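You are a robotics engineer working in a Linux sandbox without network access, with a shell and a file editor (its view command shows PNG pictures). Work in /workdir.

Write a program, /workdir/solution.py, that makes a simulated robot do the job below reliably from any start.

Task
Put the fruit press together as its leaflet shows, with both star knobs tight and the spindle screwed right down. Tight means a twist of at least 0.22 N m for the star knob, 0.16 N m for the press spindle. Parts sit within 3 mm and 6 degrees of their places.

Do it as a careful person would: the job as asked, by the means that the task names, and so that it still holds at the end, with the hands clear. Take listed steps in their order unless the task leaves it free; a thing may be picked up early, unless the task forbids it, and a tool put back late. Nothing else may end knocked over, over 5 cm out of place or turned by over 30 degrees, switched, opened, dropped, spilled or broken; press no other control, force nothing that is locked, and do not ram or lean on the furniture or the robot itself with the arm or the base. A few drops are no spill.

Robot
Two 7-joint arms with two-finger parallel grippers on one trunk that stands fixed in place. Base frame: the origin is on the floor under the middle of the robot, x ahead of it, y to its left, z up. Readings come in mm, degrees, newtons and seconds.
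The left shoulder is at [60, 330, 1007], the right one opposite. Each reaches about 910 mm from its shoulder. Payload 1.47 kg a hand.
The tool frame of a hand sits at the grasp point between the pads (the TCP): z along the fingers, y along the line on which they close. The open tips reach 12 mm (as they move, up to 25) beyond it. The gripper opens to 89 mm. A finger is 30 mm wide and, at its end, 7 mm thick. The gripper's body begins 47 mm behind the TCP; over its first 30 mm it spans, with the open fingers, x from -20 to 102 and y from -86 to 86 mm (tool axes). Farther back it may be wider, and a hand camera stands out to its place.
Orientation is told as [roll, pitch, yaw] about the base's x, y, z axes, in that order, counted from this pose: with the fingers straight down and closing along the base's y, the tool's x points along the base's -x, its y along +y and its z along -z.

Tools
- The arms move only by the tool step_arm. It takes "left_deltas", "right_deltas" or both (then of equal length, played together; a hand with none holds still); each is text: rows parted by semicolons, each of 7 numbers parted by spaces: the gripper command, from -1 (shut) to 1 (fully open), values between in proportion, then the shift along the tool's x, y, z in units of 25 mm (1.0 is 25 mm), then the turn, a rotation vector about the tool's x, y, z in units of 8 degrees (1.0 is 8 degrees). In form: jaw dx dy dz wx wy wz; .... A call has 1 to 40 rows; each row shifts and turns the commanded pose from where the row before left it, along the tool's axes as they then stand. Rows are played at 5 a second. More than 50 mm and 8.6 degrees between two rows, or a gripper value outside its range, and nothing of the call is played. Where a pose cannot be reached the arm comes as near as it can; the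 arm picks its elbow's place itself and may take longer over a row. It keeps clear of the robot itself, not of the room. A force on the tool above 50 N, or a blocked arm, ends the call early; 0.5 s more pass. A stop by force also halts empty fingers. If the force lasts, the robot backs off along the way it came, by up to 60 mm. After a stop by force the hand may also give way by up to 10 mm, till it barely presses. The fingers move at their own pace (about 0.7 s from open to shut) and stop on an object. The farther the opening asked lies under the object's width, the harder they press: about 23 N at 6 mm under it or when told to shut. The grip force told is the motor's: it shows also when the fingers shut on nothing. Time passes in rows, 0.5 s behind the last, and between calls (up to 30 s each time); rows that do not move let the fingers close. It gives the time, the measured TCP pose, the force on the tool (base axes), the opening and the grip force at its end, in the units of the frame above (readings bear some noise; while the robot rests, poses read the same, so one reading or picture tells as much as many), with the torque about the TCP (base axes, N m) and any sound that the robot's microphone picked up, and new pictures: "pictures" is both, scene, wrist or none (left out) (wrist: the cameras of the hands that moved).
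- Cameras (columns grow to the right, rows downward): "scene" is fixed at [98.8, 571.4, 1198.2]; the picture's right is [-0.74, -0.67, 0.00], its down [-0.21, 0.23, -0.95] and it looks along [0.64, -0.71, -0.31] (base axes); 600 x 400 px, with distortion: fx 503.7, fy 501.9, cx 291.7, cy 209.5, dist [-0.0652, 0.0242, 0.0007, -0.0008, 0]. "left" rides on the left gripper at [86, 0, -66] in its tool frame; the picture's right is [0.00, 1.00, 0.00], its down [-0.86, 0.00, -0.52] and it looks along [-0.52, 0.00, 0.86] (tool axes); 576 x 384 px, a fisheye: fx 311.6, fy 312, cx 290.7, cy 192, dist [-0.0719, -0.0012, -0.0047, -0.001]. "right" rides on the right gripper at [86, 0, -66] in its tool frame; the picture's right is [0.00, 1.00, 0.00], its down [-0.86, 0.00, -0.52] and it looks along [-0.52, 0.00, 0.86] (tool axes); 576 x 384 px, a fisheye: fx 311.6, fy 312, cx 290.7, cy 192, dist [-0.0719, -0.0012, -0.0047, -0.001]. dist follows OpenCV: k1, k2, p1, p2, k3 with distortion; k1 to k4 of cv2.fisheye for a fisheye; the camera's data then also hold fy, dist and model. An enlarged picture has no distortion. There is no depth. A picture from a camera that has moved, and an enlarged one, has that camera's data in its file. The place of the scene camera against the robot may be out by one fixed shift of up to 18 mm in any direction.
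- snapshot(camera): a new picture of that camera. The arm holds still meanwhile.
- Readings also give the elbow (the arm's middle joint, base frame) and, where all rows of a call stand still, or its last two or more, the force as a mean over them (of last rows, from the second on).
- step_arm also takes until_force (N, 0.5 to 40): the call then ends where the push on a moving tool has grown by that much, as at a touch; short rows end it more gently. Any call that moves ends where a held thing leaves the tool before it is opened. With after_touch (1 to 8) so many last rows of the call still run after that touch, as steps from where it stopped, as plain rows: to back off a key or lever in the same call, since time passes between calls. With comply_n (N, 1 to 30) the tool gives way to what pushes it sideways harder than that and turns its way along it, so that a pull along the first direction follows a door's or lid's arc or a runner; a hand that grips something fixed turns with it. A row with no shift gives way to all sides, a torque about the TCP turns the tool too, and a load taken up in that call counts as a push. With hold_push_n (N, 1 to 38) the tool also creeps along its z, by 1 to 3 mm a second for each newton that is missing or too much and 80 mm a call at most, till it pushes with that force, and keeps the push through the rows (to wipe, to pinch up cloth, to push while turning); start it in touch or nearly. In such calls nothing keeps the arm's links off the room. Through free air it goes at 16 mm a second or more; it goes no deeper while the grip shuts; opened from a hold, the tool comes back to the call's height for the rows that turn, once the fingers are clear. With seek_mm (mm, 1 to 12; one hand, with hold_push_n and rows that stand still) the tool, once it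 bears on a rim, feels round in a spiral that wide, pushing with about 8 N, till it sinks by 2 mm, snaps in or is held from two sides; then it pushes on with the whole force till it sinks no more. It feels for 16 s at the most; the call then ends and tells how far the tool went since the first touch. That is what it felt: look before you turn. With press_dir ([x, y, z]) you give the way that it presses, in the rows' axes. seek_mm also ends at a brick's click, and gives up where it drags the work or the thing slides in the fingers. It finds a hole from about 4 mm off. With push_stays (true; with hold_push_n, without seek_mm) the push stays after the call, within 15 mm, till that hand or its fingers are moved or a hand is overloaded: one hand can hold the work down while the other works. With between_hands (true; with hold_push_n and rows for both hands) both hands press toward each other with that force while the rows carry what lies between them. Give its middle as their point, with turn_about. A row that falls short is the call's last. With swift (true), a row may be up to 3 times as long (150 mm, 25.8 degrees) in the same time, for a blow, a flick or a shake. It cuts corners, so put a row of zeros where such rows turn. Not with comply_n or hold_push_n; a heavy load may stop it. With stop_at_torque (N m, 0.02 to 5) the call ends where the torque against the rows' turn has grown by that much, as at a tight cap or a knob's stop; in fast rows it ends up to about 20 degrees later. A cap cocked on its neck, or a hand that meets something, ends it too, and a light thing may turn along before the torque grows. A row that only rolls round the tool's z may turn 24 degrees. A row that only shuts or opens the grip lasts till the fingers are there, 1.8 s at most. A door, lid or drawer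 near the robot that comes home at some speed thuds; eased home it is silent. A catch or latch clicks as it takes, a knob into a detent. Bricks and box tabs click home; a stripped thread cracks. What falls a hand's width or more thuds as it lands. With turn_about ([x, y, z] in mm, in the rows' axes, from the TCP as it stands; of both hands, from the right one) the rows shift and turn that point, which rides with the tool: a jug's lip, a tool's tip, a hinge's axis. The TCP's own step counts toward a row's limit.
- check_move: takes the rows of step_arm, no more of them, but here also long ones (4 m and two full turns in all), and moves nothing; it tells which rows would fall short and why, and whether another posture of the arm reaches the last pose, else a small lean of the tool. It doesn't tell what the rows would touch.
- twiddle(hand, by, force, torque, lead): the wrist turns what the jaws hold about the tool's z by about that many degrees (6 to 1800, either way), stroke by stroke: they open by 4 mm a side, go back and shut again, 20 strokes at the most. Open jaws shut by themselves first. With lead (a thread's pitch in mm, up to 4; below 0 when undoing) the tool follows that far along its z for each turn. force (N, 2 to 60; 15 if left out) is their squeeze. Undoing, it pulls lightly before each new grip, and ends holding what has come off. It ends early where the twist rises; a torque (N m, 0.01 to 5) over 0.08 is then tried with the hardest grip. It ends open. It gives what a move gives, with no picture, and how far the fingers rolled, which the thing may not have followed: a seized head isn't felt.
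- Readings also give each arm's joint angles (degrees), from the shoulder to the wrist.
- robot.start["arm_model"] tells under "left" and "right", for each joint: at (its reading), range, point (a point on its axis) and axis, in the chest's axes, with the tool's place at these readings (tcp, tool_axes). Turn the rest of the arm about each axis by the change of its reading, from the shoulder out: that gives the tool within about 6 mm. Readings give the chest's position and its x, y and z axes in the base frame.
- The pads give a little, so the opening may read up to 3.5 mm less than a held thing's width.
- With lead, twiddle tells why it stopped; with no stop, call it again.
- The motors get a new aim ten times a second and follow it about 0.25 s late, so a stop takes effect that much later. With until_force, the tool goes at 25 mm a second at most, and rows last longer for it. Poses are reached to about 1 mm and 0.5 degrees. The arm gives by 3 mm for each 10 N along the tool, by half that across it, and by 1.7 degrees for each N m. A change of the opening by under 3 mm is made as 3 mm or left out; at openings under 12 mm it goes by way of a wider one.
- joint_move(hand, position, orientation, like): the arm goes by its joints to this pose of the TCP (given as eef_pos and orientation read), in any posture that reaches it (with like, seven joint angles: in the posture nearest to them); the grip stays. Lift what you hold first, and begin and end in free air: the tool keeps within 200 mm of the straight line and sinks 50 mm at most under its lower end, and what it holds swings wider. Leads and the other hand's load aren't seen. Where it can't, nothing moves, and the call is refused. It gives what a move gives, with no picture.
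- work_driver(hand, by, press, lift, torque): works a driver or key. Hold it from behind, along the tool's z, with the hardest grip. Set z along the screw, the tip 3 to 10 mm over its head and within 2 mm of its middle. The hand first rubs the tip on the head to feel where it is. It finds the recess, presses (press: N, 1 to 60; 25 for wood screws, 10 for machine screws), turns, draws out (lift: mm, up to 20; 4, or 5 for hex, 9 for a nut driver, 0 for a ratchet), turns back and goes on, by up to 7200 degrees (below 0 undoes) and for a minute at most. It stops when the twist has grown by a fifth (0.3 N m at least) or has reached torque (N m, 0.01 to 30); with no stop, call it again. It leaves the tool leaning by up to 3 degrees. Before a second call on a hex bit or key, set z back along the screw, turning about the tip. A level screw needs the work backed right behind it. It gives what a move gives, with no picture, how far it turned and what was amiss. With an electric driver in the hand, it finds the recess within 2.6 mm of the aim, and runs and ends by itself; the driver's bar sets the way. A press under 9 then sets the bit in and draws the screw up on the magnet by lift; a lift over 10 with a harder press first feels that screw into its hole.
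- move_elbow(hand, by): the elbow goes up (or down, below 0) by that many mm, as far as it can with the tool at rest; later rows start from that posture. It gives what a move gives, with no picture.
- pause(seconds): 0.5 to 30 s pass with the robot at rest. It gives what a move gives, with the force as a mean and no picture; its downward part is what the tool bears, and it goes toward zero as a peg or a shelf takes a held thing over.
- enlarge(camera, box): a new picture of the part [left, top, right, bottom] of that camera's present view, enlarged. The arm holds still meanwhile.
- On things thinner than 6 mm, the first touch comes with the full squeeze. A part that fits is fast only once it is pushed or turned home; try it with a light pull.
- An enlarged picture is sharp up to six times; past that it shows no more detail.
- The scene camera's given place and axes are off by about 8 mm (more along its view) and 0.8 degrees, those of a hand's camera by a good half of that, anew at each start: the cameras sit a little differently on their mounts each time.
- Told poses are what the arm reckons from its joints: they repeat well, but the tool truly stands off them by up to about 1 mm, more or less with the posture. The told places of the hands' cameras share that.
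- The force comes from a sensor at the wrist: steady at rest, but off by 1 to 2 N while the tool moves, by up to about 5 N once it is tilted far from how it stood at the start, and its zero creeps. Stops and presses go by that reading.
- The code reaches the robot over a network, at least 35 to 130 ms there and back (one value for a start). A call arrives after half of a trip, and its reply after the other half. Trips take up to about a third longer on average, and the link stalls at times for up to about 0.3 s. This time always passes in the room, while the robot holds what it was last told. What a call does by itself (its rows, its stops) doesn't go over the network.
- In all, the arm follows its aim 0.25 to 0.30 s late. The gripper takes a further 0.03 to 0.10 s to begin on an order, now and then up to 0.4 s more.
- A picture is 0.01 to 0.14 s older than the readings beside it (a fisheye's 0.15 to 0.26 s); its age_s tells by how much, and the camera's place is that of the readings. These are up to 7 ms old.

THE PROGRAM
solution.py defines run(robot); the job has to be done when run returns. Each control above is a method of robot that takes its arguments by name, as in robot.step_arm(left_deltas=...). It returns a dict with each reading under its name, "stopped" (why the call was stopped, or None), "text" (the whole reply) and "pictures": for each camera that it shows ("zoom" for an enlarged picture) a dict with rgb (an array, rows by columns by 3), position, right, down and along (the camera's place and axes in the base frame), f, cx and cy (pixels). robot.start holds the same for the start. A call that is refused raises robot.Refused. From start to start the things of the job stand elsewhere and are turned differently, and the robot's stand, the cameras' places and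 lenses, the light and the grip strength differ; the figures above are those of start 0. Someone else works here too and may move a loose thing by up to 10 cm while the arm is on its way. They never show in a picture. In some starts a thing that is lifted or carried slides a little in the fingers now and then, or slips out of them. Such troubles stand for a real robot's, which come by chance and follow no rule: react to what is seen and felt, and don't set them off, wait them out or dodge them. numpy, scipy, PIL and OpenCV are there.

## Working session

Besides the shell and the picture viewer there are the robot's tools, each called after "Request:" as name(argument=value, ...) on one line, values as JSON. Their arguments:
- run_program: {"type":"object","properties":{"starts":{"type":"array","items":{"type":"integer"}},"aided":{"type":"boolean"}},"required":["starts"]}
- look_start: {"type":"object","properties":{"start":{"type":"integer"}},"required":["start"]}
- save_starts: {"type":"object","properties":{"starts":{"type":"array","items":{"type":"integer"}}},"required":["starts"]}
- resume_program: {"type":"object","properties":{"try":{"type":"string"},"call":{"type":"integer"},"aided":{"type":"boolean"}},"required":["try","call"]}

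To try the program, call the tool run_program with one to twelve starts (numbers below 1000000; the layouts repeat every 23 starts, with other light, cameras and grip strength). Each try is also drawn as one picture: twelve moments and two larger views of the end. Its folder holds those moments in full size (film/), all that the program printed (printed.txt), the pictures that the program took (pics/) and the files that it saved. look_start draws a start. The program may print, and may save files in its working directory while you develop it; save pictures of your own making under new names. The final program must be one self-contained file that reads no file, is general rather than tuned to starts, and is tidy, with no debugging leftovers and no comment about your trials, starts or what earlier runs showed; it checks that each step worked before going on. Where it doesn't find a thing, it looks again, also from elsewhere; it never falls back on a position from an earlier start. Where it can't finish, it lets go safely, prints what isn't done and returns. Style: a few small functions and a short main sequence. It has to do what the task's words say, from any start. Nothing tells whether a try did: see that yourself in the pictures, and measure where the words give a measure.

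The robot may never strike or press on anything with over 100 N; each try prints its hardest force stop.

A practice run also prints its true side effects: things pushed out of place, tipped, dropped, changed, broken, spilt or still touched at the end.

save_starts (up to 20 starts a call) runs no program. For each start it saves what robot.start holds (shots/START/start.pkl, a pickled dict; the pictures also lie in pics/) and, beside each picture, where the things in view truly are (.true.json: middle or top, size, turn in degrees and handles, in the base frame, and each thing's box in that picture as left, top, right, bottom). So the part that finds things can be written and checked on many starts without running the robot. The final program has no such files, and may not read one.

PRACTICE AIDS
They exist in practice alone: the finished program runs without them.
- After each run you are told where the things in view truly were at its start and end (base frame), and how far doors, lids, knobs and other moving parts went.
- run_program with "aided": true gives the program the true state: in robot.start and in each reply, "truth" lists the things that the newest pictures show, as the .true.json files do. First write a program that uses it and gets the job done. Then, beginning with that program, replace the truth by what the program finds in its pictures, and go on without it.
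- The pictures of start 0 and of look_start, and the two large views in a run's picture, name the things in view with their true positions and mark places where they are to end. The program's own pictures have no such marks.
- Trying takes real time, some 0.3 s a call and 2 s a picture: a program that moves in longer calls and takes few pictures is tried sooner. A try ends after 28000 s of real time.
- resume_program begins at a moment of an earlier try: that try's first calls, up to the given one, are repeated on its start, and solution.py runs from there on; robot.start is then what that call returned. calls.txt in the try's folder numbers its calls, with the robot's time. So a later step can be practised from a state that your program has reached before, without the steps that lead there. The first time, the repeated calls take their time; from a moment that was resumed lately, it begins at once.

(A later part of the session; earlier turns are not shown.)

```bash
cd /workdir; cat src/1_geometry.py src/2_arm.py
```

```text
"""Puts the fruit press together in the order of its leaflet.

Lengths are in mm and angles in degrees; a pose is a 4 x 4 matrix. Every part is a set of convex
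solids that serves both to find it in the hand cameras' pictures and to keep the hands clear of it.
"""
import itertools
from collections import namedtuple
from contextlib import suppress
from functools import lru_cache

import cv2
import numpy as np
from scipy.linalg import block_diag
from scipy.optimize import least_squares
from scipy.spatial import ConvexHull, KDTree
from scipy.spatial.distance import cdist
from scipy.spatial.transform import Rotation

inv, norm = np.linalg.inv, np.linalg.norm
UP = np.array([0.0, 0.0, 1.0])
TABLE = (470, -740), (1030, 580)


class Trouble(Exception):
    """A step did not work out."""


class FellShort(Trouble):
    """An arm did not reach its aim."""


# ---------------------------------------------------------------- poses

def cos(degrees):
    return np.cos(np.radians(degrees))


def shift(x=0.0, y=0.0, z=0.0):
    pose = np.eye(4)
    pose[:3, 3] = x, y, z
    return pose


def turn(axis, degrees):
    pose, i, j = np.eye(4), *{"x": (1, 2), "y": (2, 0), "z": (0, 1)}[axis]
    c, s = np.cos(np.radians(degrees)), np.sin(np.radians(degrees))
    pose[[i, i, j, j], [i, j, i, j]] = c, -s, s, c
    return pose


def nudge(step):
    """The pose for a shift and a rotation vector."""
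    pose = shift(*step[:3])
    pose[:3, :3] = Rotation.from_rotvec(step[3:], degrees=True).as_matrix()
    return pose


def step_between(a, b):
    """The shift and rotation vector that lead from pose a to pose b, in a's axes."""
    pose = inv(a) @ b
    return np.r_[pose[:3, 3], Rotation.from_matrix(pose[:3, :3]).as_rotvec(degrees=True)]


def moved(pose, points):
    return np.asarray(points, float) @ pose[:3, :3].T + pose[:3, 3]


def raised(pose, height):
    return shift(z=height) @ pose


def swung(pose, centre, degrees):
    """The pose turned about the upright line through centre."""
    return shift(*centre) @ turn("z", degrees) @ shift(*-np.asarray(centre)) @ pose


def bearing(vector):
    return np.degrees(np.arctan2(vector[1], vector[0]))


def wrapped(angle, period=360):
    return (angle + period / 2) % period - period / 2


def pointing(heading, lean):
    """Tool axes that lean from straight down toward heading, with the camera on the upper side."""
    return turn("z", heading) @ turn("y", -lean) @ turn("x", 180)


def heading_of(tool):
    return bearing(tool[:3, 1]) + 90


def angle_between(a, b):
    """Between unit vectors."""
    return np.degrees(np.arccos(np.clip((a * b).sum(axis=-1), -1, 1)))


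def square_to(axis, vector):
    """The unit vector along the part of vector that is square to the unit vector axis."""
    part = vector - (vector * axis).sum(axis=-1, keepdims=True) * axis
    return part / (norm(part, axis=-1, keepdims=True) + 1e-9)


def is_upright(pose):
    """On either end."""
    return abs(pose[2, 2]) > 0.97


def overturned(height):
    """The pose that puts a thing of this height on its head."""
    return shift(z=height) @ turn("x", 180)


# ---------------------------------------------------------------- shapes

class Solid:
    """A convex body. Its outline is sought in pictures if seen; it hides and blocks if hard."""

    def __init__(self, corners, seen=True, hard=True):
        hull = ConvexHull(corners)
        self.corners, self.seen, self.hard = hull.points, seen, hard
        self.planes = np.unique(hull.equations.round(4), axis=0)
        self.faces = hull.points[hull.simplices]

    def surface(self, spacing):
        """Points strewn over the faces."""
        points = []
        for a, b, c in self.faces:
            u, v = np.meshgrid(*(np.linspace(0, 1, int(length / spacing) + 2)
                                 for length in (max(norm(b - a), norm(c - a)), norm(c - b))))
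            u, v = u.reshape(-1, 1), v.reshape(-1, 1)
            points.append(a + u * (b - a) + u * v * (c - b))
        points = np.vstack(points)
        return points[np.unique((points / (0.6 * spacing)).round(), axis=0, return_index=True)[1]]

    def outside(self, points):
        """How far each point lies outside each face."""
        return points @ self.planes[:, :3].T + self.planes[:, 3]

    def hides(self, points, eye):
        """Which of the points lie behind or in this body, seen from eye."""
        rays = eye - points
        rays /= norm(rays, axis=1, keepdims=True)
        depth = -0.15 - self.outside(points)
        rate = rays @ self.planes[:, :3].T + 1e-9
        enter = np.where(rate < 0, depth / rate, 0).max(axis=1)
        leave = np.where(rate > 0, depth / rate, np.inf).min(axis=1)
        return leave > np.maximum(enter, 0)


def slab(x, y, z0, z1):
    return np.array(list(itertools.product((-x, x), (-y, y), (z0, z1))), float)


def circle(radius, z, count=12):
    angles = np.linspace(0, 2 * np.pi, count, endpoint=False)
    return np.column_stack([radius * np.cos(angles), radius * np.sin(angles), np.full(count, z)])


def lathe(*profile, x=0, y=0):
    """The corners of an upright round body, from (radius, height) pairs."""
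    return np.vstack([circle(radius, z, 48 if radius > 30 else 24) for radius, z in profile]) + (x, y, 0)


def rod(radius, z0, z1, x=0, y=0):
    return lathe((radius, z0), (radius, z1), x=x, y=y)


def disc(radius, z, x=0, y=0):
    """A circle that shows on a face."""
    return Solid(rod(radius, z, z + 0.02, x, y), hard=False)


def ring(inner, outer, z0, z1):
    sector = [(r * np.cos(a), r * np.sin(a), z) for r in (inner, outer) for a in (-0.131, 0.131) for z in (z0, z1)]
    return [Solid(moved(turn("z", a), sector), seen=False) for a in range(0, 360, 15)]


def grid(xs, ys, zs):
    return np.array(list(itertools.product(xs, ys, zs)), float)


class Shape:
    """A kind of thing, upright with its foot at the origin.

    It is the same after a turn by period, and on its head if both ends are alike. Marks are (colour, points) pairs
    by which it is told from afar; body is the one that serves instead when it has tipped over.
    """

    def __init__(self, name, period, solids, marks=(), body=None, spacing=4, ends_alike=False):
        self.name, self.period, self.solids, self.marks, self.body = name, period, solids, marks, body
        hard = [solid for solid in solids if solid.hard]
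        self.points = np.vstack([solid.surface(spacing) for solid in hard])
        self.boxes = np.array([(solid.corners.min(axis=0), solid.corners.max(axis=0)) for solid in hard])
        self.middle = (self.points.min(axis=0) + self.points.max(axis=0)) / 2
        self.radius = norm(self.points - self.middle, axis=1).max()
        self.spins = [turn("z", angle) for angle in range(0, 360, period)]
        self.spins += [overturned(2 * self.middle[2]) @ spin for spin in self.spins if ends_alike]
        trials = np.random.default_rng(0).uniform(self.points.min(axis=0) - 8, self.points.max(axis=0) + 8, (3000, 3))
        self.halo = trials[np.abs(np.min([solid.outside(trials).max(axis=1) for solid in hard], axis=0) - 6) < 1.5]

    def marks_at(self, rest):
        """The marks as they lie at this pose, and points all round where the first one's colour does not show."""
        marks, halo = [self.body] if self.body and rest[2, 2] < 0.9 else self.marks, moved(rest, self.halo)
        return [(colour, moved(rest, points)) for colour, points in marks] + [("no " + marks[0][0], halo[halo[:, 2] > 4][:36])]

    def lying(self, axes):
        """The pose in which it lies, so turned, on the level zero with its middle over the origin."""
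        pose = axes @ shift(*-self.middle)
        return raised(pose, -moved(pose, self.points)[:, 2].min())


class Thing:
    def __init__(self, shape, pose):
        self.shape, self.pose = shape, pose
        self.fitted = self.astray = self.in_doubt = False

    @property
    def middle(self):
        return moved(self.pose, self.shape.middle)

    def hides(self, points, eye):
        points, eye = moved(inv(self.pose), points), moved(inv(self.pose), eye)
        return np.any([solid.hides(points, eye) for solid in self.shape.solids if solid.hard], axis=0)


# Heights on the press count from the table.
ROD_Y, ROD_TOP, POST_TOP, BEAM_FOOT, BEAM_TOP, NUT_TOP = 118, 192, 100, 160, 182, 188
SOCKET_RADIUS, SOCKET_FLOOR, SOCKET_TOP, HOOP_FOOT = 60, 27, 46, 113

BASE = Shape("base", 180, [
    Solid(slab(99.6, 154.7, 1.4, 20.2)), Solid(lathe((90.5, 20.5), (91.3, 39.7)), hard=False), disc(86.7, 39.7),
    *ring(87.2, 90.8, 20, 39.4), *ring(52, 70, 20, SOCKET_TOP), Solid(rod(87, 20, SOCKET_FLOOR), seen=False),
    Solid(slab(14, 5, 20, 34) - (104, 0, 0), seen=False),
    *(disc(3.8, 22, x, y) for x in (-82, 82) for y in (-138, 138)),
    *(Solid(rod(radius, z0, z1, y=y)) for y in (-ROD_Y, ROD_Y)
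      for radius, z0, z1 in ((16.7, 20.4, 28.5), (10.8, 29, POST_TOP), (3.8, POST_TOP, ROD_TOP - 1.5)))],
    [("red", np.vstack([circle(30, 25), circle(80, 30)])),
     ("wood", grid((-85, -45, 45, 85), (-140, -105, 105, 140), [20]))], spacing=7)
STAVE = Shape("stave", 180, [Solid(np.vstack([slab(11.9, 5, 3, 97), slab(10.8, 3.9, 0, 100)]))],
              [("pale wood", grid((-8, 8), [0], range(5, 96, 15)))], spacing=3, ends_alike=True)
SLOTS = [shift(x, y, 6) for x in range(-95, 96, 38) for y in (-36, 36)]
RACK = Shape("stave rack", 180, [
    Solid(slab(119.2, 47.3, 0, 5)), *(Solid(slab(119, 11, 5, 22) + (0, y, 0), seen=False) for y in (-36, 36))], spacing=7)
FULL_RACK = Shape("stave rack", 180, RACK.solids + [Solid(moved(slot, STAVE.solids[0].corners)) for slot in SLOTS],
                  [("slate", grid(range(-100, 101, 40), (-12, 12), [6])),
                   ("pale wood", np.array([moved(slot, (0, 0, 95)) for slot in SLOTS]))], spacing=20)
HOOP = Shape("hoop", 15, [Solid(rod(70.9, 0, 18), hard=False), disc(56.1, 17), *ring(56.7, 70.4, 0, 16.5)],
             [("red", circle(63, 12))])
PLATE = Shape("pressing plate", 15, [
    Solid(rod(52.9, 0.5, 15.3)), Solid(lathe((15.6, 15.6), (15.6, 81), (13.5, 83.5))), disc(13.2, 84.5)],
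    [("wood", circle(45, 12)), ("steel", circle(7, 85, 4))])
SLEEVE = Shape("sleeve", 15, [Solid(rod(11, 0, 60)), disc(11, 60), disc(4.5, 59.9), disc(11, 0), disc(4.5, 0.08)],
               [("steel", circle(8.3, 60, 8)), ("no steel", grid([0], [0], [59]))],
               ("steel", np.vstack([circle(5, z, 3) for z in range(5, 56, 10)])), ends_alike=True)
BEAM = Shape("crossbeam", 180, [
    Solid(slab(139.6, 17.8, 0.5, 22)), Solid(rod(14, 22.3, 28)), disc(7.5, 28), disc(4.4, 22, -ROD_Y), disc(4.4, 22, ROD_Y)],
    [("wood", grid((-132, -95, -50, 50, 95, 132), (-10, 10), [20])), ("brass", circle(11, 27, 8))],
    ("wood", grid(range(-132, 133, 33), [0], [11])))
LOBE = [(r * cos(a + 90), r * cos(a)) for a in range(-36, 37, 6) for r in (0, 16 + 1.8 * cos(5 * a))]
KNOB = Shape("star knob", 72, [
    Solid(rod(9.8, 0, 8.5)), disc(4, 0), Solid(lathe((12.2, 7.5), (13.9, 9.7), (13.9, 23.3), (12.2, 25.6)), seen=False),
    *(Solid(moved(turn("z", a), [(scale * x, scale * y, z) for x, y in LOBE for scale, z in profile]), not hard, hard)
      for a in range(0, 360, 72) for profile, hard in ((((0.89, 8), (1, 10.2), (1, 22.8), (0.89, 25)), False),
                                                       (((0.87, 7.6), (0.98, 9.9), (0.98, 23), (0.87, 25.4)), True)))],
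    [("black", np.vstack([circle(14, 11, 7), circle(14, 22, 7), circle(7, 2, 5)]))])
PILOT, HUB_FOOT, BAR_HEIGHT = 36, 52, 72
SPINDLE = Shape("spindle", 180, [
    Solid(lathe((2.6, 0), (4.6, 2), (4.6, PILOT))), Solid(rod(7, PILOT - 0.5, HUB_FOOT), seen=False),
    Solid(lathe((11.8, HUB_FOOT), (13.8, HUB_FOOT + 2), (13.8, 80), (11.8, 82))),
    *(Solid(moved(shift(z=BAR_HEIGHT) @ turn("y", a), rod(3.9, 13, 46))) for a in (-90, 90))],
    [("red", grid((-7, 7), [0], (68, 78))),
     ("steel", np.vstack([grid((-40, -32, -24, 24, 32, 40), [0], [BAR_HEIGHT]), grid([0], [0], (10, 25))]))], spacing=3)
STAND = Shape("spindle stand", 180, [Solid(slab(19.9, 17.8, 0.3, 40)), disc(7.7, 40), Solid(slab(31.8, 17.8, 0, 3.7))],
              [("pale wood", grid((-14, 14), (-12, 0, 12), [38])), ("pale wood", grid((-28, 28), (-12, 12), [3]))])
LEAFLET = Shape("leaflet", 360, [Solid(moved(turn("y", 38), slab(1, 210, 2, 297)))],
                [("paper", moved(turn("y", 38), grid([0], range(-200, 201, 50), [8]))),
                 ("paper", moved(turn("y", 38), grid([0], (-203, 203), (10, 40, 70, 100)))),
                 ("table", np.vstack([grid([-12], range(-200, 201, 100), [0]), grid((0, 20), (-250, 250), [0])]))], spacing=10)

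# The ways in which a part can rest on the table, with its length along y.
UPRIGHT, ON_HEAD, ON_FACE, ACROSS = np.eye(4), turn("x", 180), turn("x", 90), turn("z", 90)
RESTS = {shape: [shape.lying(axes) for axes in ways] for shape, ways in {
    STAVE: (UPRIGHT, ON_FACE, ON_FACE @ ACROSS), HOOP: (UPRIGHT,), PLATE: (UPRIGHT, turn("x", 119)),
    SLEEVE: (UPRIGHT, ON_FACE), BEAM: (ACROSS, ACROSS @ ON_FACE, ACROSS @ ON_HEAD), KNOB: (UPRIGHT, ON_HEAD, ON_FACE, ON_FACE @ turn("z", 36)),
    SPINDLE: (ON_FACE,)}.items()}


# ---------------------------------------------------------------- the hand

def finger_reach(opening):
    """How far the fingertips stand beyond the TCP."""
    return np.sqrt(55 ** 2 - (opening / 2 - 9) ** 2) - 30


@lru_cache(None)
def hand_boxes(opening):
    """The fingers, their links, the gripper's body and the camera as (low, high) corners in tool axes."""
    y, z = opening / 2, finger_reach(opening)
    finger = [((-16, y, z - 50), (16, y + 7, z)), ((-9, y, z - 50), (9, y + 14, z - 12)),
              ((-15, y, -50), (15, y + 18, z - 39)), ((-8, y, z - 78), (8, y + 33, z - 50)),
              ((-7, 40, -88), (7, 53 + 0.73 * y, z - 62))]
    other = [((x0, -y1, z0), (x1, -y0, z1)) for (x0, y0, z0), (x1, y1, z1) in finger]
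    body = [((-23, -50, -75), (23, 50, -47)), ((-29, -50, -110), (29, 50, -75)), ((-38, -48, -200), (38, 48, -110)),
            ((-56, -15, -121), (0, 15, -84)), ((70, -15, -102), (108, 15, -64)), ((0, -8, -132), (85, 8, -90))]
    return np.array(finger + other + body, float)


@lru_cache(None)
def hand_shape(opening):
    """What the hand hides from its own camera."""
    boxes = hand_boxes(opening)[:11]
    return Shape("hand", 360, [Solid(list(itertools.product(*box.T)), seen=False) for box in boxes], spacing=50)


# The shut fingertips' face toward the camera.
TIPS = Shape("fingertips", 360, [Solid(slab(0.01, 6.1, 9, 23.4) + (15, 0, 0))])

# The open hand comes to a grip, and leaves it, along the fingers for the length lead, and else straight down.
Grip = namedtuple("Grip", "pose width opening cost lead")
# Grips that cost so much hold a thing askew; they serve only to get it to a free place.
ROUGH = 20


def grip_at(top, heading, lean, forward, depth, width, opening, cost=0.0, lead=0):
    """A grip whose fingers reach so far forward of the point top and so deep under it, in the thing's axes."""
    tip = shift(forward - 15 * abs(cos(lean)), 0, 15 * cos(90 - lean) - depth)
    pose = shift(*top) @ turn("z", heading) @ tip @ pointing(0, lean) @ shift(z=-finger_reach(width))
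    return Grip(pose, width, opening, cost + abs(lean - 28) / 15, lead)


def all_round(top, heading, forward, depth, width, leans=(35, 45, 55, 67, 79, 90), frames=(UPRIGHT,), play=10, cost=5):
    """Grips by which a thing can be taken lying and be turned over, with the camera on either side."""
    return [Grip(frame @ grip_at(top, heading, lean, forward, depth, width, 0).pose @ turn("z", roll), width, width + play, cost, 20)
            for lean in leans for roll in (0, 180) for frame in frames]


GRIPS = {
    STAVE: [grip_at((0, 0, 100), 0, lean, forward, depth, 10, 17, (22 - depth) / 5 + (forward - 13) / 9)
            for lean in (10, 20, 30, 40) for forward in (13, 18, 22) for depth in (22, 16, 11)]
    + [grip_at((0, 0, 100), 90, lean, 30 * cos(lean) - 3, 11.3, 24, 29, 3) for lean in (15, 25, 35, 45)]
    + [grip for heading, forward, width, play, cost in (
        (90, 2.5, 24, 10, 5), (0, 8, 10, 10, 5), (90, 1.5, 24, 5, 9), (83, 0, 24, 7, ROUGH), (97, 0, 24, 7, ROUGH),
        (73, 7, 24, 10, ROUGH), (107, 7, 24, 10, ROUGH)) for depth in (32, 48, 65, 82, 98, 112)
       for grip in all_round((0, 0, 100), heading, forward, depth, width, play=play, cost=cost)],
    HOOP: [grip_at((0, side * 62.7, 18), 0, lean, 30 * cos(lean) + 0.4 * (lean - 45), 13, 16.5, 32)
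           for side in (-1, 1) for lean in (25, 35, 45, 52, 60)]
    + [grip for side in (-1, 1)
       for grip in all_round((0, side * 62.7, 18), 0, 21, 13, 16.5, (35, 45, 55), (UPRIGHT, overturned(18)))],
    PLATE: [grip_at((0, 0, 85), 0, lean, 15, depth, 32, 48, (30 - depth) / 8)
            for lean in (10, 20, 30, 40, 50, 60) for depth in (30, 22)]
    + all_round((0, 0, 85), 0, 11, 32, 32, (60, 70, 80, 90)),
    SLEEVE: [grip_at((0, 0, 60), 0, lean, 14, depth, 22, opening, (38 - opening) / 10 + (28 - depth) / 8)
             for lean in (0, 10, 20, 30, 40, 50) for depth, opening in ((28, 38), (18, 30))]
    + all_round((0, 0, 60), 0, 8, 32, 22) + all_round((0, 0, 60), 0, 8, 58, 22),
    BEAM: [grip_at((x, 0, 22), 0, lean, 15, 18, 36, opening, abs(x) / 30 + (52 - opening) / 10)
           for x in (-30, 0, 30) for lean in (10, 20, 30, 40) for opening in (52, 44)]
    + [grip for x in (-110, -45, 45, 110) for grip in all_round((x, 0, 22), 0, 15, 18, 36, (20, 40, 55), (UPRIGHT, overturned(22)))
       + all_round((x, 0, 18), 0, 15, 28, 22, (20, 40, 55), (shift(z=11) @ ON_FACE,))],
    KNOB: [grip_at((0, 0, 26), heading, lean, 15, depth, 33, opening, (46 - opening) / 6)
           for heading in (0, 180) for lean in (0, 10, 20, 30, 40) for depth, opening in ((21, 46), (11 + lean / 5, 40))]
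    + [grip for heading in (90, 270)
       for grip in all_round((0, 0, 26), heading, 12, 23, 33, (15, 35, 55, 75), (UPRIGHT, overturned(26)))],
    SPINDLE: [grip_at((0, 0, 82), 0, lean, 14, 28, 28, 42) for lean in (10, 20, 30, 40, 50, 60)]
    + all_round((0, 0, 82), 90, 7, 47.5, 28, (55, 62, 70, 80, 90, 105, 120))
    + all_round((0, 0, 0), 90, 7, -2, 9, (80, 100))
    + [grip for x in (-34, 34) for heading in (0, 180)
       for grip in all_round((x, 0, 0), heading, 15, 9, 8, (0, 20), (shift(z=BAR_HEIGHT) @ ON_FACE,))],
}


# ---------------------------------------------------------------- driving an arm

CAMERA = shift(86, 0, -66) @ turn("y", -31.2) @ turn("z", 90)
DOWNWARD = turn("y", 180)
POSTURE = [0, 0, 0, 110, 0, 60, 0]


def line(start, end, stride=40, swing=8.4):
    """Poses in even steps from start (left out) to end."""
    step = step_between(start, end)
    count = int(max(norm(step[:3]) / stride, norm(step[3:]) / swing)) + 1
    return [start @ nudge(step * (i + 1) / count) for i in range(count)]


def arc(pose, axis, start, end, swing):
    """The pose turned about the upright line through axis, in even steps from the angle start (left out) to end."""
    return [swung(pose, axis, angle) for angle in np.linspace(start, end, int(abs(end - start) / swing) + 2)[1:]]


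class Arm:
    """One arm: its readings, its camera, the opening asked of its fingers and what it holds."""

    def __init__(self, robot, side):
        self.robot, self.side = robot, side
        self.shoulder = np.add(robot.start["chest position"], robot.start["arm_model"][side]["point"][0])
        self.lens = robot.start["pictures"][side]
        self.mount, self.table_tones = np.eye(4), None
        self.load = self.grip = None
        self.read(robot.start)
        self.opening, self.aim = self.width, self.pose

    def read(self, reply):
        self.pose = shift(*reply[self.side + "_eef_pos"])
        self.pose[:3, :3] = Rotation.from_euler("xyz", reply[self.side + "_orientation"], degrees=True).as_matrix()
        self.pose = self.pose @ DOWNWARD
        self.width, self.joints = reply[self.side + "_width"], np.array(reply[self.side + "_joint angles"])
        self.force = np.array(reply[self.side + "_wrist_force"])
        self.torque = np.array(reply[self.side + "_wrist_torque"])
        if self.load:
            self.load.pose = self.pose @ inv(self.grip)

    def is_contorted(self):
        """Whether the joints have drifted far from the posture with the elbow up."""
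        return (np.abs(self.joints - POSTURE) > (80, 90, 115, 180, 150, 95, 170)).any()

    def wrist(self, tools):
        """Where the middle of the wrist lies from the shoulder at these tool poses, and the way from it to the hand."""
        back = tools[..., :3, 3] - 246.8 * tools[..., :3, 2] - self.shoulder
        outward = square_to(tools[..., :3, 2], back)
        return back - 76 * outward, outward

    def strain(self, tools, slack=0):
        """How awkward these tool poses are: stretched, cramped, with the wrist straight or rolled. Infinite beyond reach."""
        wrist, outward = self.wrist(tools)
        length = norm(wrist, axis=-1, keepdims=True)
        along, fingers = wrist / length, tools[..., :3, 2]
        droop = 12.8 + np.degrees(np.arccos(np.clip((34716 + length ** 2) / (702.4 * length), -1, 1)))
        forearm = along * cos(droop) - square_to(along, UP) * cos(90 - droop)
        under = angle_between(square_to(forearm, fingers), square_to(forearm, -UP)) < 125
        bend, roll = angle_between(forearm, fingers) * np.where(under, 1, -1), angle_between(outward, tools[..., :3, 0])
        spare = 648.8 - length[..., 0]
        strain = (np.maximum(45 - spare, 0) + np.maximum(spare - 260, 0) / 3 + np.maximum(30 - bend, 0)) / 15 + (roll / 90) ** 2
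        return np.where((spare > 6 - slack) & (spare < 390 + slack) & (roll < 168 + slack) & (fingers[..., 2] < 0.1), strain, np.inf)

    def play(self, poses, strained=False, **options):
        """Passes through the poses; returns why the arm stopped, or None.

        The steps count from the measured pose or, where the arm may be strained against something, from its last aim.
        """
        jaw = np.clip(self.opening / 44.45 - 1, -1, 1)
        for first in range(0, len(poses), 36):
            start = self.aim if strained else self.pose
            lead_in = [] if options.get("swift") else line(start, poses[first], 48, 8.5)[:-1]
            batch = [start, *lead_in, *poses[first:first + 36]]
            rows = [np.r_[jaw, step_between(a, b) / (25, 25, 25, 8, 8, 8)] for a, b in zip(batch, batch[1:])]
            text = ";".join(" ".join(f"{value:.5f}" for value in row) for row in rows)
            reply = self.robot.step_arm(**{self.side + "_deltas": text}, **options)
            self.read(reply)
            self.aim = self.pose if reply["stopped"] else batch[-1]
            dropped = "left the tool" in (reply["stopped"] or "")
            if self.load and (self.width < 4 or dropped):
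                lost, self.load = self.load, None
                lost.in_doubt = True
                raise Trouble(f"the {lost.shape.name} slipped out of the fingers")
            if dropped:
                return self.play(poses[-1:], **options)
            if reply["stopped"]:
                return reply["stopped"]
        return None

    def check_at(self, goal):
        if norm(self.pose[:3, 3] - goal[:3, 3]) > 8:
            raise FellShort(f"the {self.side} arm fell short")

    def travel(self, poses, **options):
        """Moves through free air."""
        stopped = self.play(poses + poses[-1:], **options)
        self.aim = self.pose
        if stopped:
            raise Trouble(f"the {self.side} arm was stopped: {stopped}")
        self.check_at(poses[-1])

    def feel(self, goals, force, stride=8):
        """Goes through the goals until the push has grown by force; true if it touched."""
        if self.play([pose for a, b in zip([self.pose] + goals, goals) for pose in line(a, b, stride)], until_force=force):
            return True
        self.check_at(goals[-1])
        return False

    def set_opening(self, opening):
        self.opening = opening
        self.play([self.aim], strained=True)

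    def twist(self, axis):
        """The torque on the resting hand about the upright line through axis, in N m."""
        self.read(self.robot.pause(seconds=0.6))
        return (self.torque + np.cross(self.pose[:3, 3] - axis, self.force) / 1000)[2]

    def swing_to(self, goal):
        """Goes to goal by the joints, into the posture with the elbow up."""
        angles = Rotation.from_matrix((goal @ inv(DOWNWARD))[:3, :3]).as_euler("xyz", degrees=True)
        try:
            self.read(self.robot.joint_move(hand=self.side, position=goal[:3, 3].tolist(), orientation=angles.tolist(), like=POSTURE))
        except self.robot.Refused as refusal:
            print("The posture stays as it is:", refusal)
        self.aim = self.pose

    def picture(self, point, radius):
        """An enlarged picture of all within radius of point."""
        x, y, z = moved(inv(self.pose @ CAMERA @ self.mount), point)
        angle = np.arctan2(np.hypot(x, y), z)
        scale = self.lens["f"] * angle * (1 + self.lens["dist"][0] * angle ** 2) / max(np.hypot(x, y), 1e-6)
        size = np.array(self.lens["rgb"].shape[1::-1])
        half = np.clip(self.lens["f"] * np.arctan(max(radius, 64) / norm((x, y, z))), 48, size[1] / 2)
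        centre = np.clip((self.lens["cx"] + scale * x, self.lens["cy"] + scale * y), half, size - half)
        reply = self.robot.enlarge(camera=self.side, box=[int(v) for v in (*centre - half, *centre + half)])
        return View(reply["pictures"]["zoom"], self)
```

```bash
cd /workdir; cat src/3_vision.py
```

```text
# ---------------------------------------------------------------- measuring in pictures

# The middle and spread of brightness, red over green and green over blue, as logarithms relative to the table.
COLOURS = {"table": ((-0.05, 0, 0), (0.35, 0.05, 0.08)), "red": ((-0.9, 0.8, -0.1), (0.6, 0.3, 0.15)),
           "wood": ((-0.65, 0.24, 0.16), (0.45, 0.08, 0.13)), "pale wood": ((-0.25, 0.18, 0.22), (0.4, 0.09, 0.11)),
           "brass": ((-0.3, 0.19, 0.7), (0.5, 0.15, 0.3)), "steel": ((0.1, -0.05, -0.15), (0.6, 0.07, 0.08)),
           "black": ((-1.9, -0.05, -0.1), (0.9, 0.15, 0.17)), "slate": ((-0.95, 0.04, -0.04), (0.35, 0.07, 0.09)),
           "paper": ((0.35, -0.02, -0.13), (0.3, 0.07, 0.1))}


class View:
    """An enlarged picture from a hand's camera."""

    def __init__(self, picture, arm):
        self.arm, self.rgb = arm, picture["rgb"]
        self.f, self.centre = picture["f"], np.array([picture["cx"], picture["cy"]])
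        self.hand = Thing(hand_shape(round(arm.width)), arm.pose)
        lab = cv2.cvtColor(cv2.GaussianBlur(self.rgb.astype(np.float32) / 255, (0, 0), 0.9), cv2.COLOR_RGB2Lab)
        self.slopes = [cv2.Sobel(lab, -1, *axis, scale=1 / 8) for axis in ((1, 0), (0, 1))]
        self.novelty = 1

    @property
    def camera(self):
        return self.hand.pose @ CAMERA @ self.arm.mount

    def project(self, points):
        local = moved(inv(self.camera), points)
        return self.centre + self.f * local[..., :2] / np.maximum(local[..., 2:], 5)

    def sample(self, image, points):
        """The image's values where the points (rows by columns) show; zero outside."""
        return cv2.remap(image, self.project(points).astype(np.float32), None, cv2.INTER_LINEAR)

    def uncovered(self, things):
        """One where neither the hand nor any of the things covers the picture, else zero."""
        mask = np.ones(self.rgb.shape[:2], np.float32)
        for thing in [self.hand, *things]:
            for solid in thing.shape.solids:
                outline = cv2.convexHull(self.project(moved(thing.pose, solid.corners)).astype(np.int32))
                cv2.polylines(cv2.fillConvexPoly(mask, outline, 0), [outline], True, 0, 13 if thing is self.hand else 3)
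        return mask

    def tones(self):
        """Brightness, red over green and green over blue, as logarithms."""
        logs = np.log(cv2.GaussianBlur(self.rgb.astype(np.float32), (0, 0), 0.8) + 4)
        return np.dstack([logs.mean(axis=2), logs[..., 0] - logs[..., 1], logs[..., 1] - logs[..., 2]])

    def table_tones(self, table):
        """The tones of the table top, which fills most of a wide picture."""
        level = grid(*(range(low, high, 10) for low, high in zip(*TABLE)), [table])[None]
        pixels = self.sample(self.tones(), level)[self.sample(self.uncovered([]), level) > 0.99]
        return np.median(pixels[np.argsort(pixels[:, 0])][int(0.45 * len(pixels)):int(0.7 * len(pixels))], axis=0)

    def compare(self, earlier, parts, table):
        """Plays down all that an earlier picture from the same place showed alike, save where the parts stood in it."""
        corners = slab(150, 150, 0, 0)[::2] + (*self.camera[:2, 3], table)
        warp = cv2.getPerspectiveTransform(*(view.project(corners).astype(np.float32) for view in (earlier, self)))
        before = cv2.warpPerspective(np.dstack([earlier.tones(), earlier.uncovered(parts)]), warp, self.rgb.shape[1::-1],
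                                     borderMode=cv2.BORDER_REPLICATE)
        now, patch = self.tones() - np.median(self.tones() - before[..., :3], axis=(0, 1)), np.ones((3, 3))
        change = (now - now.clip(cv2.erode(before, patch)[..., :3], cv2.dilate(before, patch)[..., :3])) / (0.08, 0.025, 0.03)
        self.novelty = cv2.dilate(1 - 0.8 * before[..., 3] * np.exp(-0.5 * (change ** 2).sum(axis=2)), patch).astype(np.float32)

    def likeness(self, colour):
        """How much each pixel is like the named colour."""
        middle, spread = np.float32(COLOURS[colour])
        return self.novelty * np.exp(-0.5 * (((self.tones() - self.arm.table_tones - middle) / spread) ** 2).sum(axis=2))

    def hidden(self, points, things):
        """Which points are out of the picture or behind one of the things."""
        pixels, eye = self.project(points), self.camera[:3, 3]
        hidden = (pixels.min(axis=1) < 4) | (pixels.max(axis=1) > len(self.rgb) - 5)
        rays = (points - eye) / norm(points - eye, axis=1, keepdims=True)
        for thing in things:
            near = ~hidden & (norm(np.cross(rays, thing.middle - eye), axis=1) < thing.shape.radius)
            if near.any():
                hidden[near] = thing.hides(points[near], eye)
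        return hidden

    def outline(self, thing, others, count=260):
        """Points on the thing's visible outline, their outward normals in the picture, and the visible share."""
        edges = []
        for solid in thing.shape.solids:
            if solid.seen:
                corners = moved(thing.pose, solid.corners)
                loop = corners[cv2.convexHull(self.project(corners).astype(np.float32), returnPoints=False)[:, 0]]
                edges.append(np.stack([loop, np.roll(loop, -1, axis=0)], axis=1))
        edges = np.vstack(edges)
        along = np.diff(self.project(edges), axis=1)[:, 0]
        length = np.minimum(norm(along, axis=1), 2 * len(self.rgb))
        ends = np.cumsum(length)
        marks = np.arange(1, ends[-1], max(2.5, ends[-1] / 5 / count))
        which = np.searchsorted(ends, marks)
        points = edges[which, 1] + ((ends[which] - marks) / length[which])[:, None] * (edges[which, 0] - edges[which, 1])
        normals = along[which, ::-1] * (1, -1) / norm(along[which], axis=1, keepdims=True)
        own = np.flatnonzero(~thing.hides(points, self.camera[:3, 3]))
        keep = own[~self.hidden(points[own], others if thing.shape is TIPS else [self.hand, *others])]
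        share = len(keep) / max(len(own), 1)
        keep = keep[::len(keep) // count + 1]
        return points[keep], normals[keep], share

    def edge_strength(self, points, normals, slip, offsets):
        """How sharply the colour changes across the outline (0 to 1), at these offsets along its normals."""
        at = (self.project(points)[:, None] + slip + offsets[:, None] * normals[:, None]).astype(np.float32)
        dx, dy = (cv2.remap(slope, at, None, cv2.INTER_CUBIC) for slope in self.slopes)
        nx, ny = normals[:, 0, None, None], normals[:, 1, None, None]
        change = np.maximum(norm(dx * nx + dy * ny, axis=2) - norm(dx * ny - dy * nx, axis=2), 0)
        return change / (change + 1.5)

    def rates(self, points, normals, frame):
        """How far each outline point moves along its normal for a unit step along and about the frame's axes."""
        pixels = self.project(points)
        steps = (frame @ nudge(step) @ inv(frame) for step in 0.1 * np.eye(6))
        return np.column_stack([10 * ((self.project(moved(step, points)) - pixels) * normals).sum(axis=1) for step in steps])


def best_grid_step(strength_at, rates, spans, blur):
    """The step within the spans that lays an outline on the most edges; the grid's spacing, also in pixels."""
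    pixels = spans * np.sqrt((rates ** 2).mean(axis=0))
    while np.prod(2 * (pixels / blur).round() + 1) > 7000:
        blur *= 1.15
    counts = (pixels / blur).round().astype(int)
    steps = np.array(list(itertools.product(*(np.linspace(-s, s, 2 * n + 1) if n else [0] for s, n in zip(spans, counts)))))
    offsets = (steps @ rates.T).round().astype(int)
    reach = np.abs(offsets).max() + 1
    strength = strength_at(np.arange(-reach, reach + 1.0)).astype(np.float32)
    strength = cv2.dilate(strength, np.ones((1, 2 * int(blur / 1.6) + 1)))
    strength = cv2.GaussianBlur(strength, (0, 1), 0.5 * blur, sigmaY=0.1)
    score = strength[np.arange(len(rates)), offsets + reach].mean(axis=1)
    score -= 0.01 * ((steps / np.maximum(spans, 1e-9)) ** 2).sum(axis=1)
    return steps[score.argmax()], spans / np.maximum(counts, 1), blur


def nearest_edges(strength_at, reach):
    """For each outline point the offset of the likeliest edge within reach, and that edge's strength."""
    offsets = np.arange(-reach - 0.25, reach + 0.5, 0.25)
    strength = strength_at(offsets)
    inner = strength[:, 1:-1]
    peaks = inner * (inner >= strength[:, :-2]) * (inner > strength[:, 2:])
    best = (peaks * np.exp(-0.7 * (offsets[1:-1] / reach) ** 2)).argmax(axis=1)
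    return offsets[1:-1][best], peaks[np.arange(len(peaks)), best]


Match = namedtuple("Match", "pose score share weight")


def fit(views, thing, spans, others=(), frame=None):
    """Lays the thing's outline on the pictures' edges, by steps within spans along and about the frame's axes.

    Each of several pictures may be a little displaced. The score tells how much of the visible outline lies on edges,
    the share how much of the outline is visible, and the weight (a matrix) how well each step is known.
    """
    frame = shift(*thing.middle) if frame is None else frame
    others = [other for other in others if other is not thing]
    slips = [(len(views) > 1) * view.f / norm(thing.middle - view.camera[:3, 3]) for view in views]
    spans, trial = np.r_[spans, np.repeat(slips, 2)], Thing(thing.shape, thing.pose)
    total, free, search, blur = np.zeros(len(spans)), spans > 0, spans[:6], np.inf
    for reach in (None, None, None, 3.0, 3.0, 2.0, 2.0):
        if reach is None and blur < 1.6 + max(slips) / 2:
            continue
        points, normals, shares = zip(*(view.outline(trial, others) for view in views))
        sideways = block_diag(*normals)
        if len(sideways) < 12:
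            return Match(thing.pose, 0.0, 0.0, None)
        rates = np.hstack([np.vstack([view.rates(*outline, frame @ nudge(total[:6]))
                                      for view, *outline in zip(views, points, normals)]), sideways])

        def strength_at(offsets):
            return np.vstack([view.edge_strength(*outline, offsets) for view, *outline
                              in zip(views, points, normals, total[6:].reshape(-1, 2)) if len(outline[0])])

        if reach is None:
            step, spacing, blur = best_grid_step(strength_at, rates[:, :6], search, 1 + max(slips) / 2)
            total[:6], search = total[:6] + step, np.minimum(1.5 * spacing, spans[:6])
        else:
            offsets, strength = nearest_edges(strength_at, reach)
            step, prior = np.zeros(free.sum()), 4 / spans[free] ** 2
            trust = 20 * len(views) / len(rates) / (0.15 + 0.05 * (rates[:, :3] ** 2).sum(axis=1).mean())
            for _ in range(5):
                misses = offsets - rates[:, free] @ step
                weighted = trust * rates[:, free].T * strength ** 2 / (1 + (misses / 0.9) ** 2)
                weight = weighted @ rates[:, free] + np.diag(prior)
                step = np.linalg.solve(weight, weighted @ offsets - prior * total[free])
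            total[free] += step
        trial.pose = frame @ nudge(total[:6]) @ inv(frame) @ thing.pose
    return Match(trial.pose, float(np.mean(np.minimum(strength / 0.55, 1) * (np.abs(misses) < 1.4))), max(shares), weight)


# ---------------------------------------------------------------- telling things by their colours

def placed(values):
    """The poses for rows of x, y, z, roll, slope and yaw."""
    poses = np.tile(np.eye(4), (len(values), 1, 1))
    poses[:, :3, :3], poses[:, :3, 3] = Rotation.from_euler("yxz", values[:, 3:], degrees=True).as_matrix(), values[:, :3]
    return poses


class Overview:
    """What some pictures together tell of the colour at any point, with the given things left out."""

    def __init__(self, views, things):
        self.masks, self.layers = {view: view.uncovered(things) for view in views}, {}

    def agreement(self, colour, points):
        """How much the points (rows by columns) look like the colour."""
        name = colour.removeprefix("no ")
        if name not in self.layers:
            self.layers[name] = {view: np.dstack([view.likeness(name) * mask, mask]) for view, mask in self.masks.items()}
        sums = sum(view.sample(layer, points) for view, layer in self.layers[name].items())
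        share = (sums[..., 0] + 0.03) / (sums[..., 1] + 0.2)
        return share if name == colour else 1 - share ** 2

    def scores(self, marks, values):
        """How well the marks agree with the pictures at each of the placings."""
        poses = placed(values)
        shares = [self.agreement(colour, points @ poses[:, :3, :3].transpose(0, 2, 1) + poses[:, None, :3, 3]).mean(axis=1)
                  for colour, points in marks]
        return np.prod(shares, axis=0) ** (1 / len(marks))

    def candidates(self, marks, area, levels, slope, apart):
        """The four likeliest placings of the marks that lie so far apart, each with its score, by a random search."""
        low, high = (*area[0], levels[0], -slope, -slope, -200), (*area[1], levels[1], slope, slope, 200)
        rng, found = np.random.default_rng(0), []
        tries = np.vstack([batch[np.argsort(-self.scores([(colour, rng.choice(points, 2)) for colour, points in marks], batch))[:600]]
                           for batch in rng.uniform(low, high, (10, 16000, 6))])
        best, swing = tries[np.argsort(-self.scores(marks, tries))[:150]], 100 / np.ptp(marks[0][1], axis=0).max(initial=30)
        for spread in (16, 12, 9, 6, 4, 3, 2, 1.5):
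            steps = rng.normal(0, spread, (150, 16, 6)) * np.repeat([1, swing], 3) * rng.integers(0, 2, (150, 16, 6))
            tries = np.clip(np.hstack([best[:, None], best[:, None] + steps]), low, high)
            scores = self.scores(marks, tries.reshape(-1, 6)).reshape(150, -1)
            best = tries[np.arange(150), scores.argmax(axis=1)]
        for score, pose in sorted(zip(scores.max(axis=1), placed(best)), key=lambda pair: -pair[0]):
            if len(found) < 4 and all(cdist(moved(pose, marks[0][1]), moved(other, marks[0][1])).min(axis=1).max() > apart
                                      for _, other in found):
                found.append((score, pose))
        return found
```

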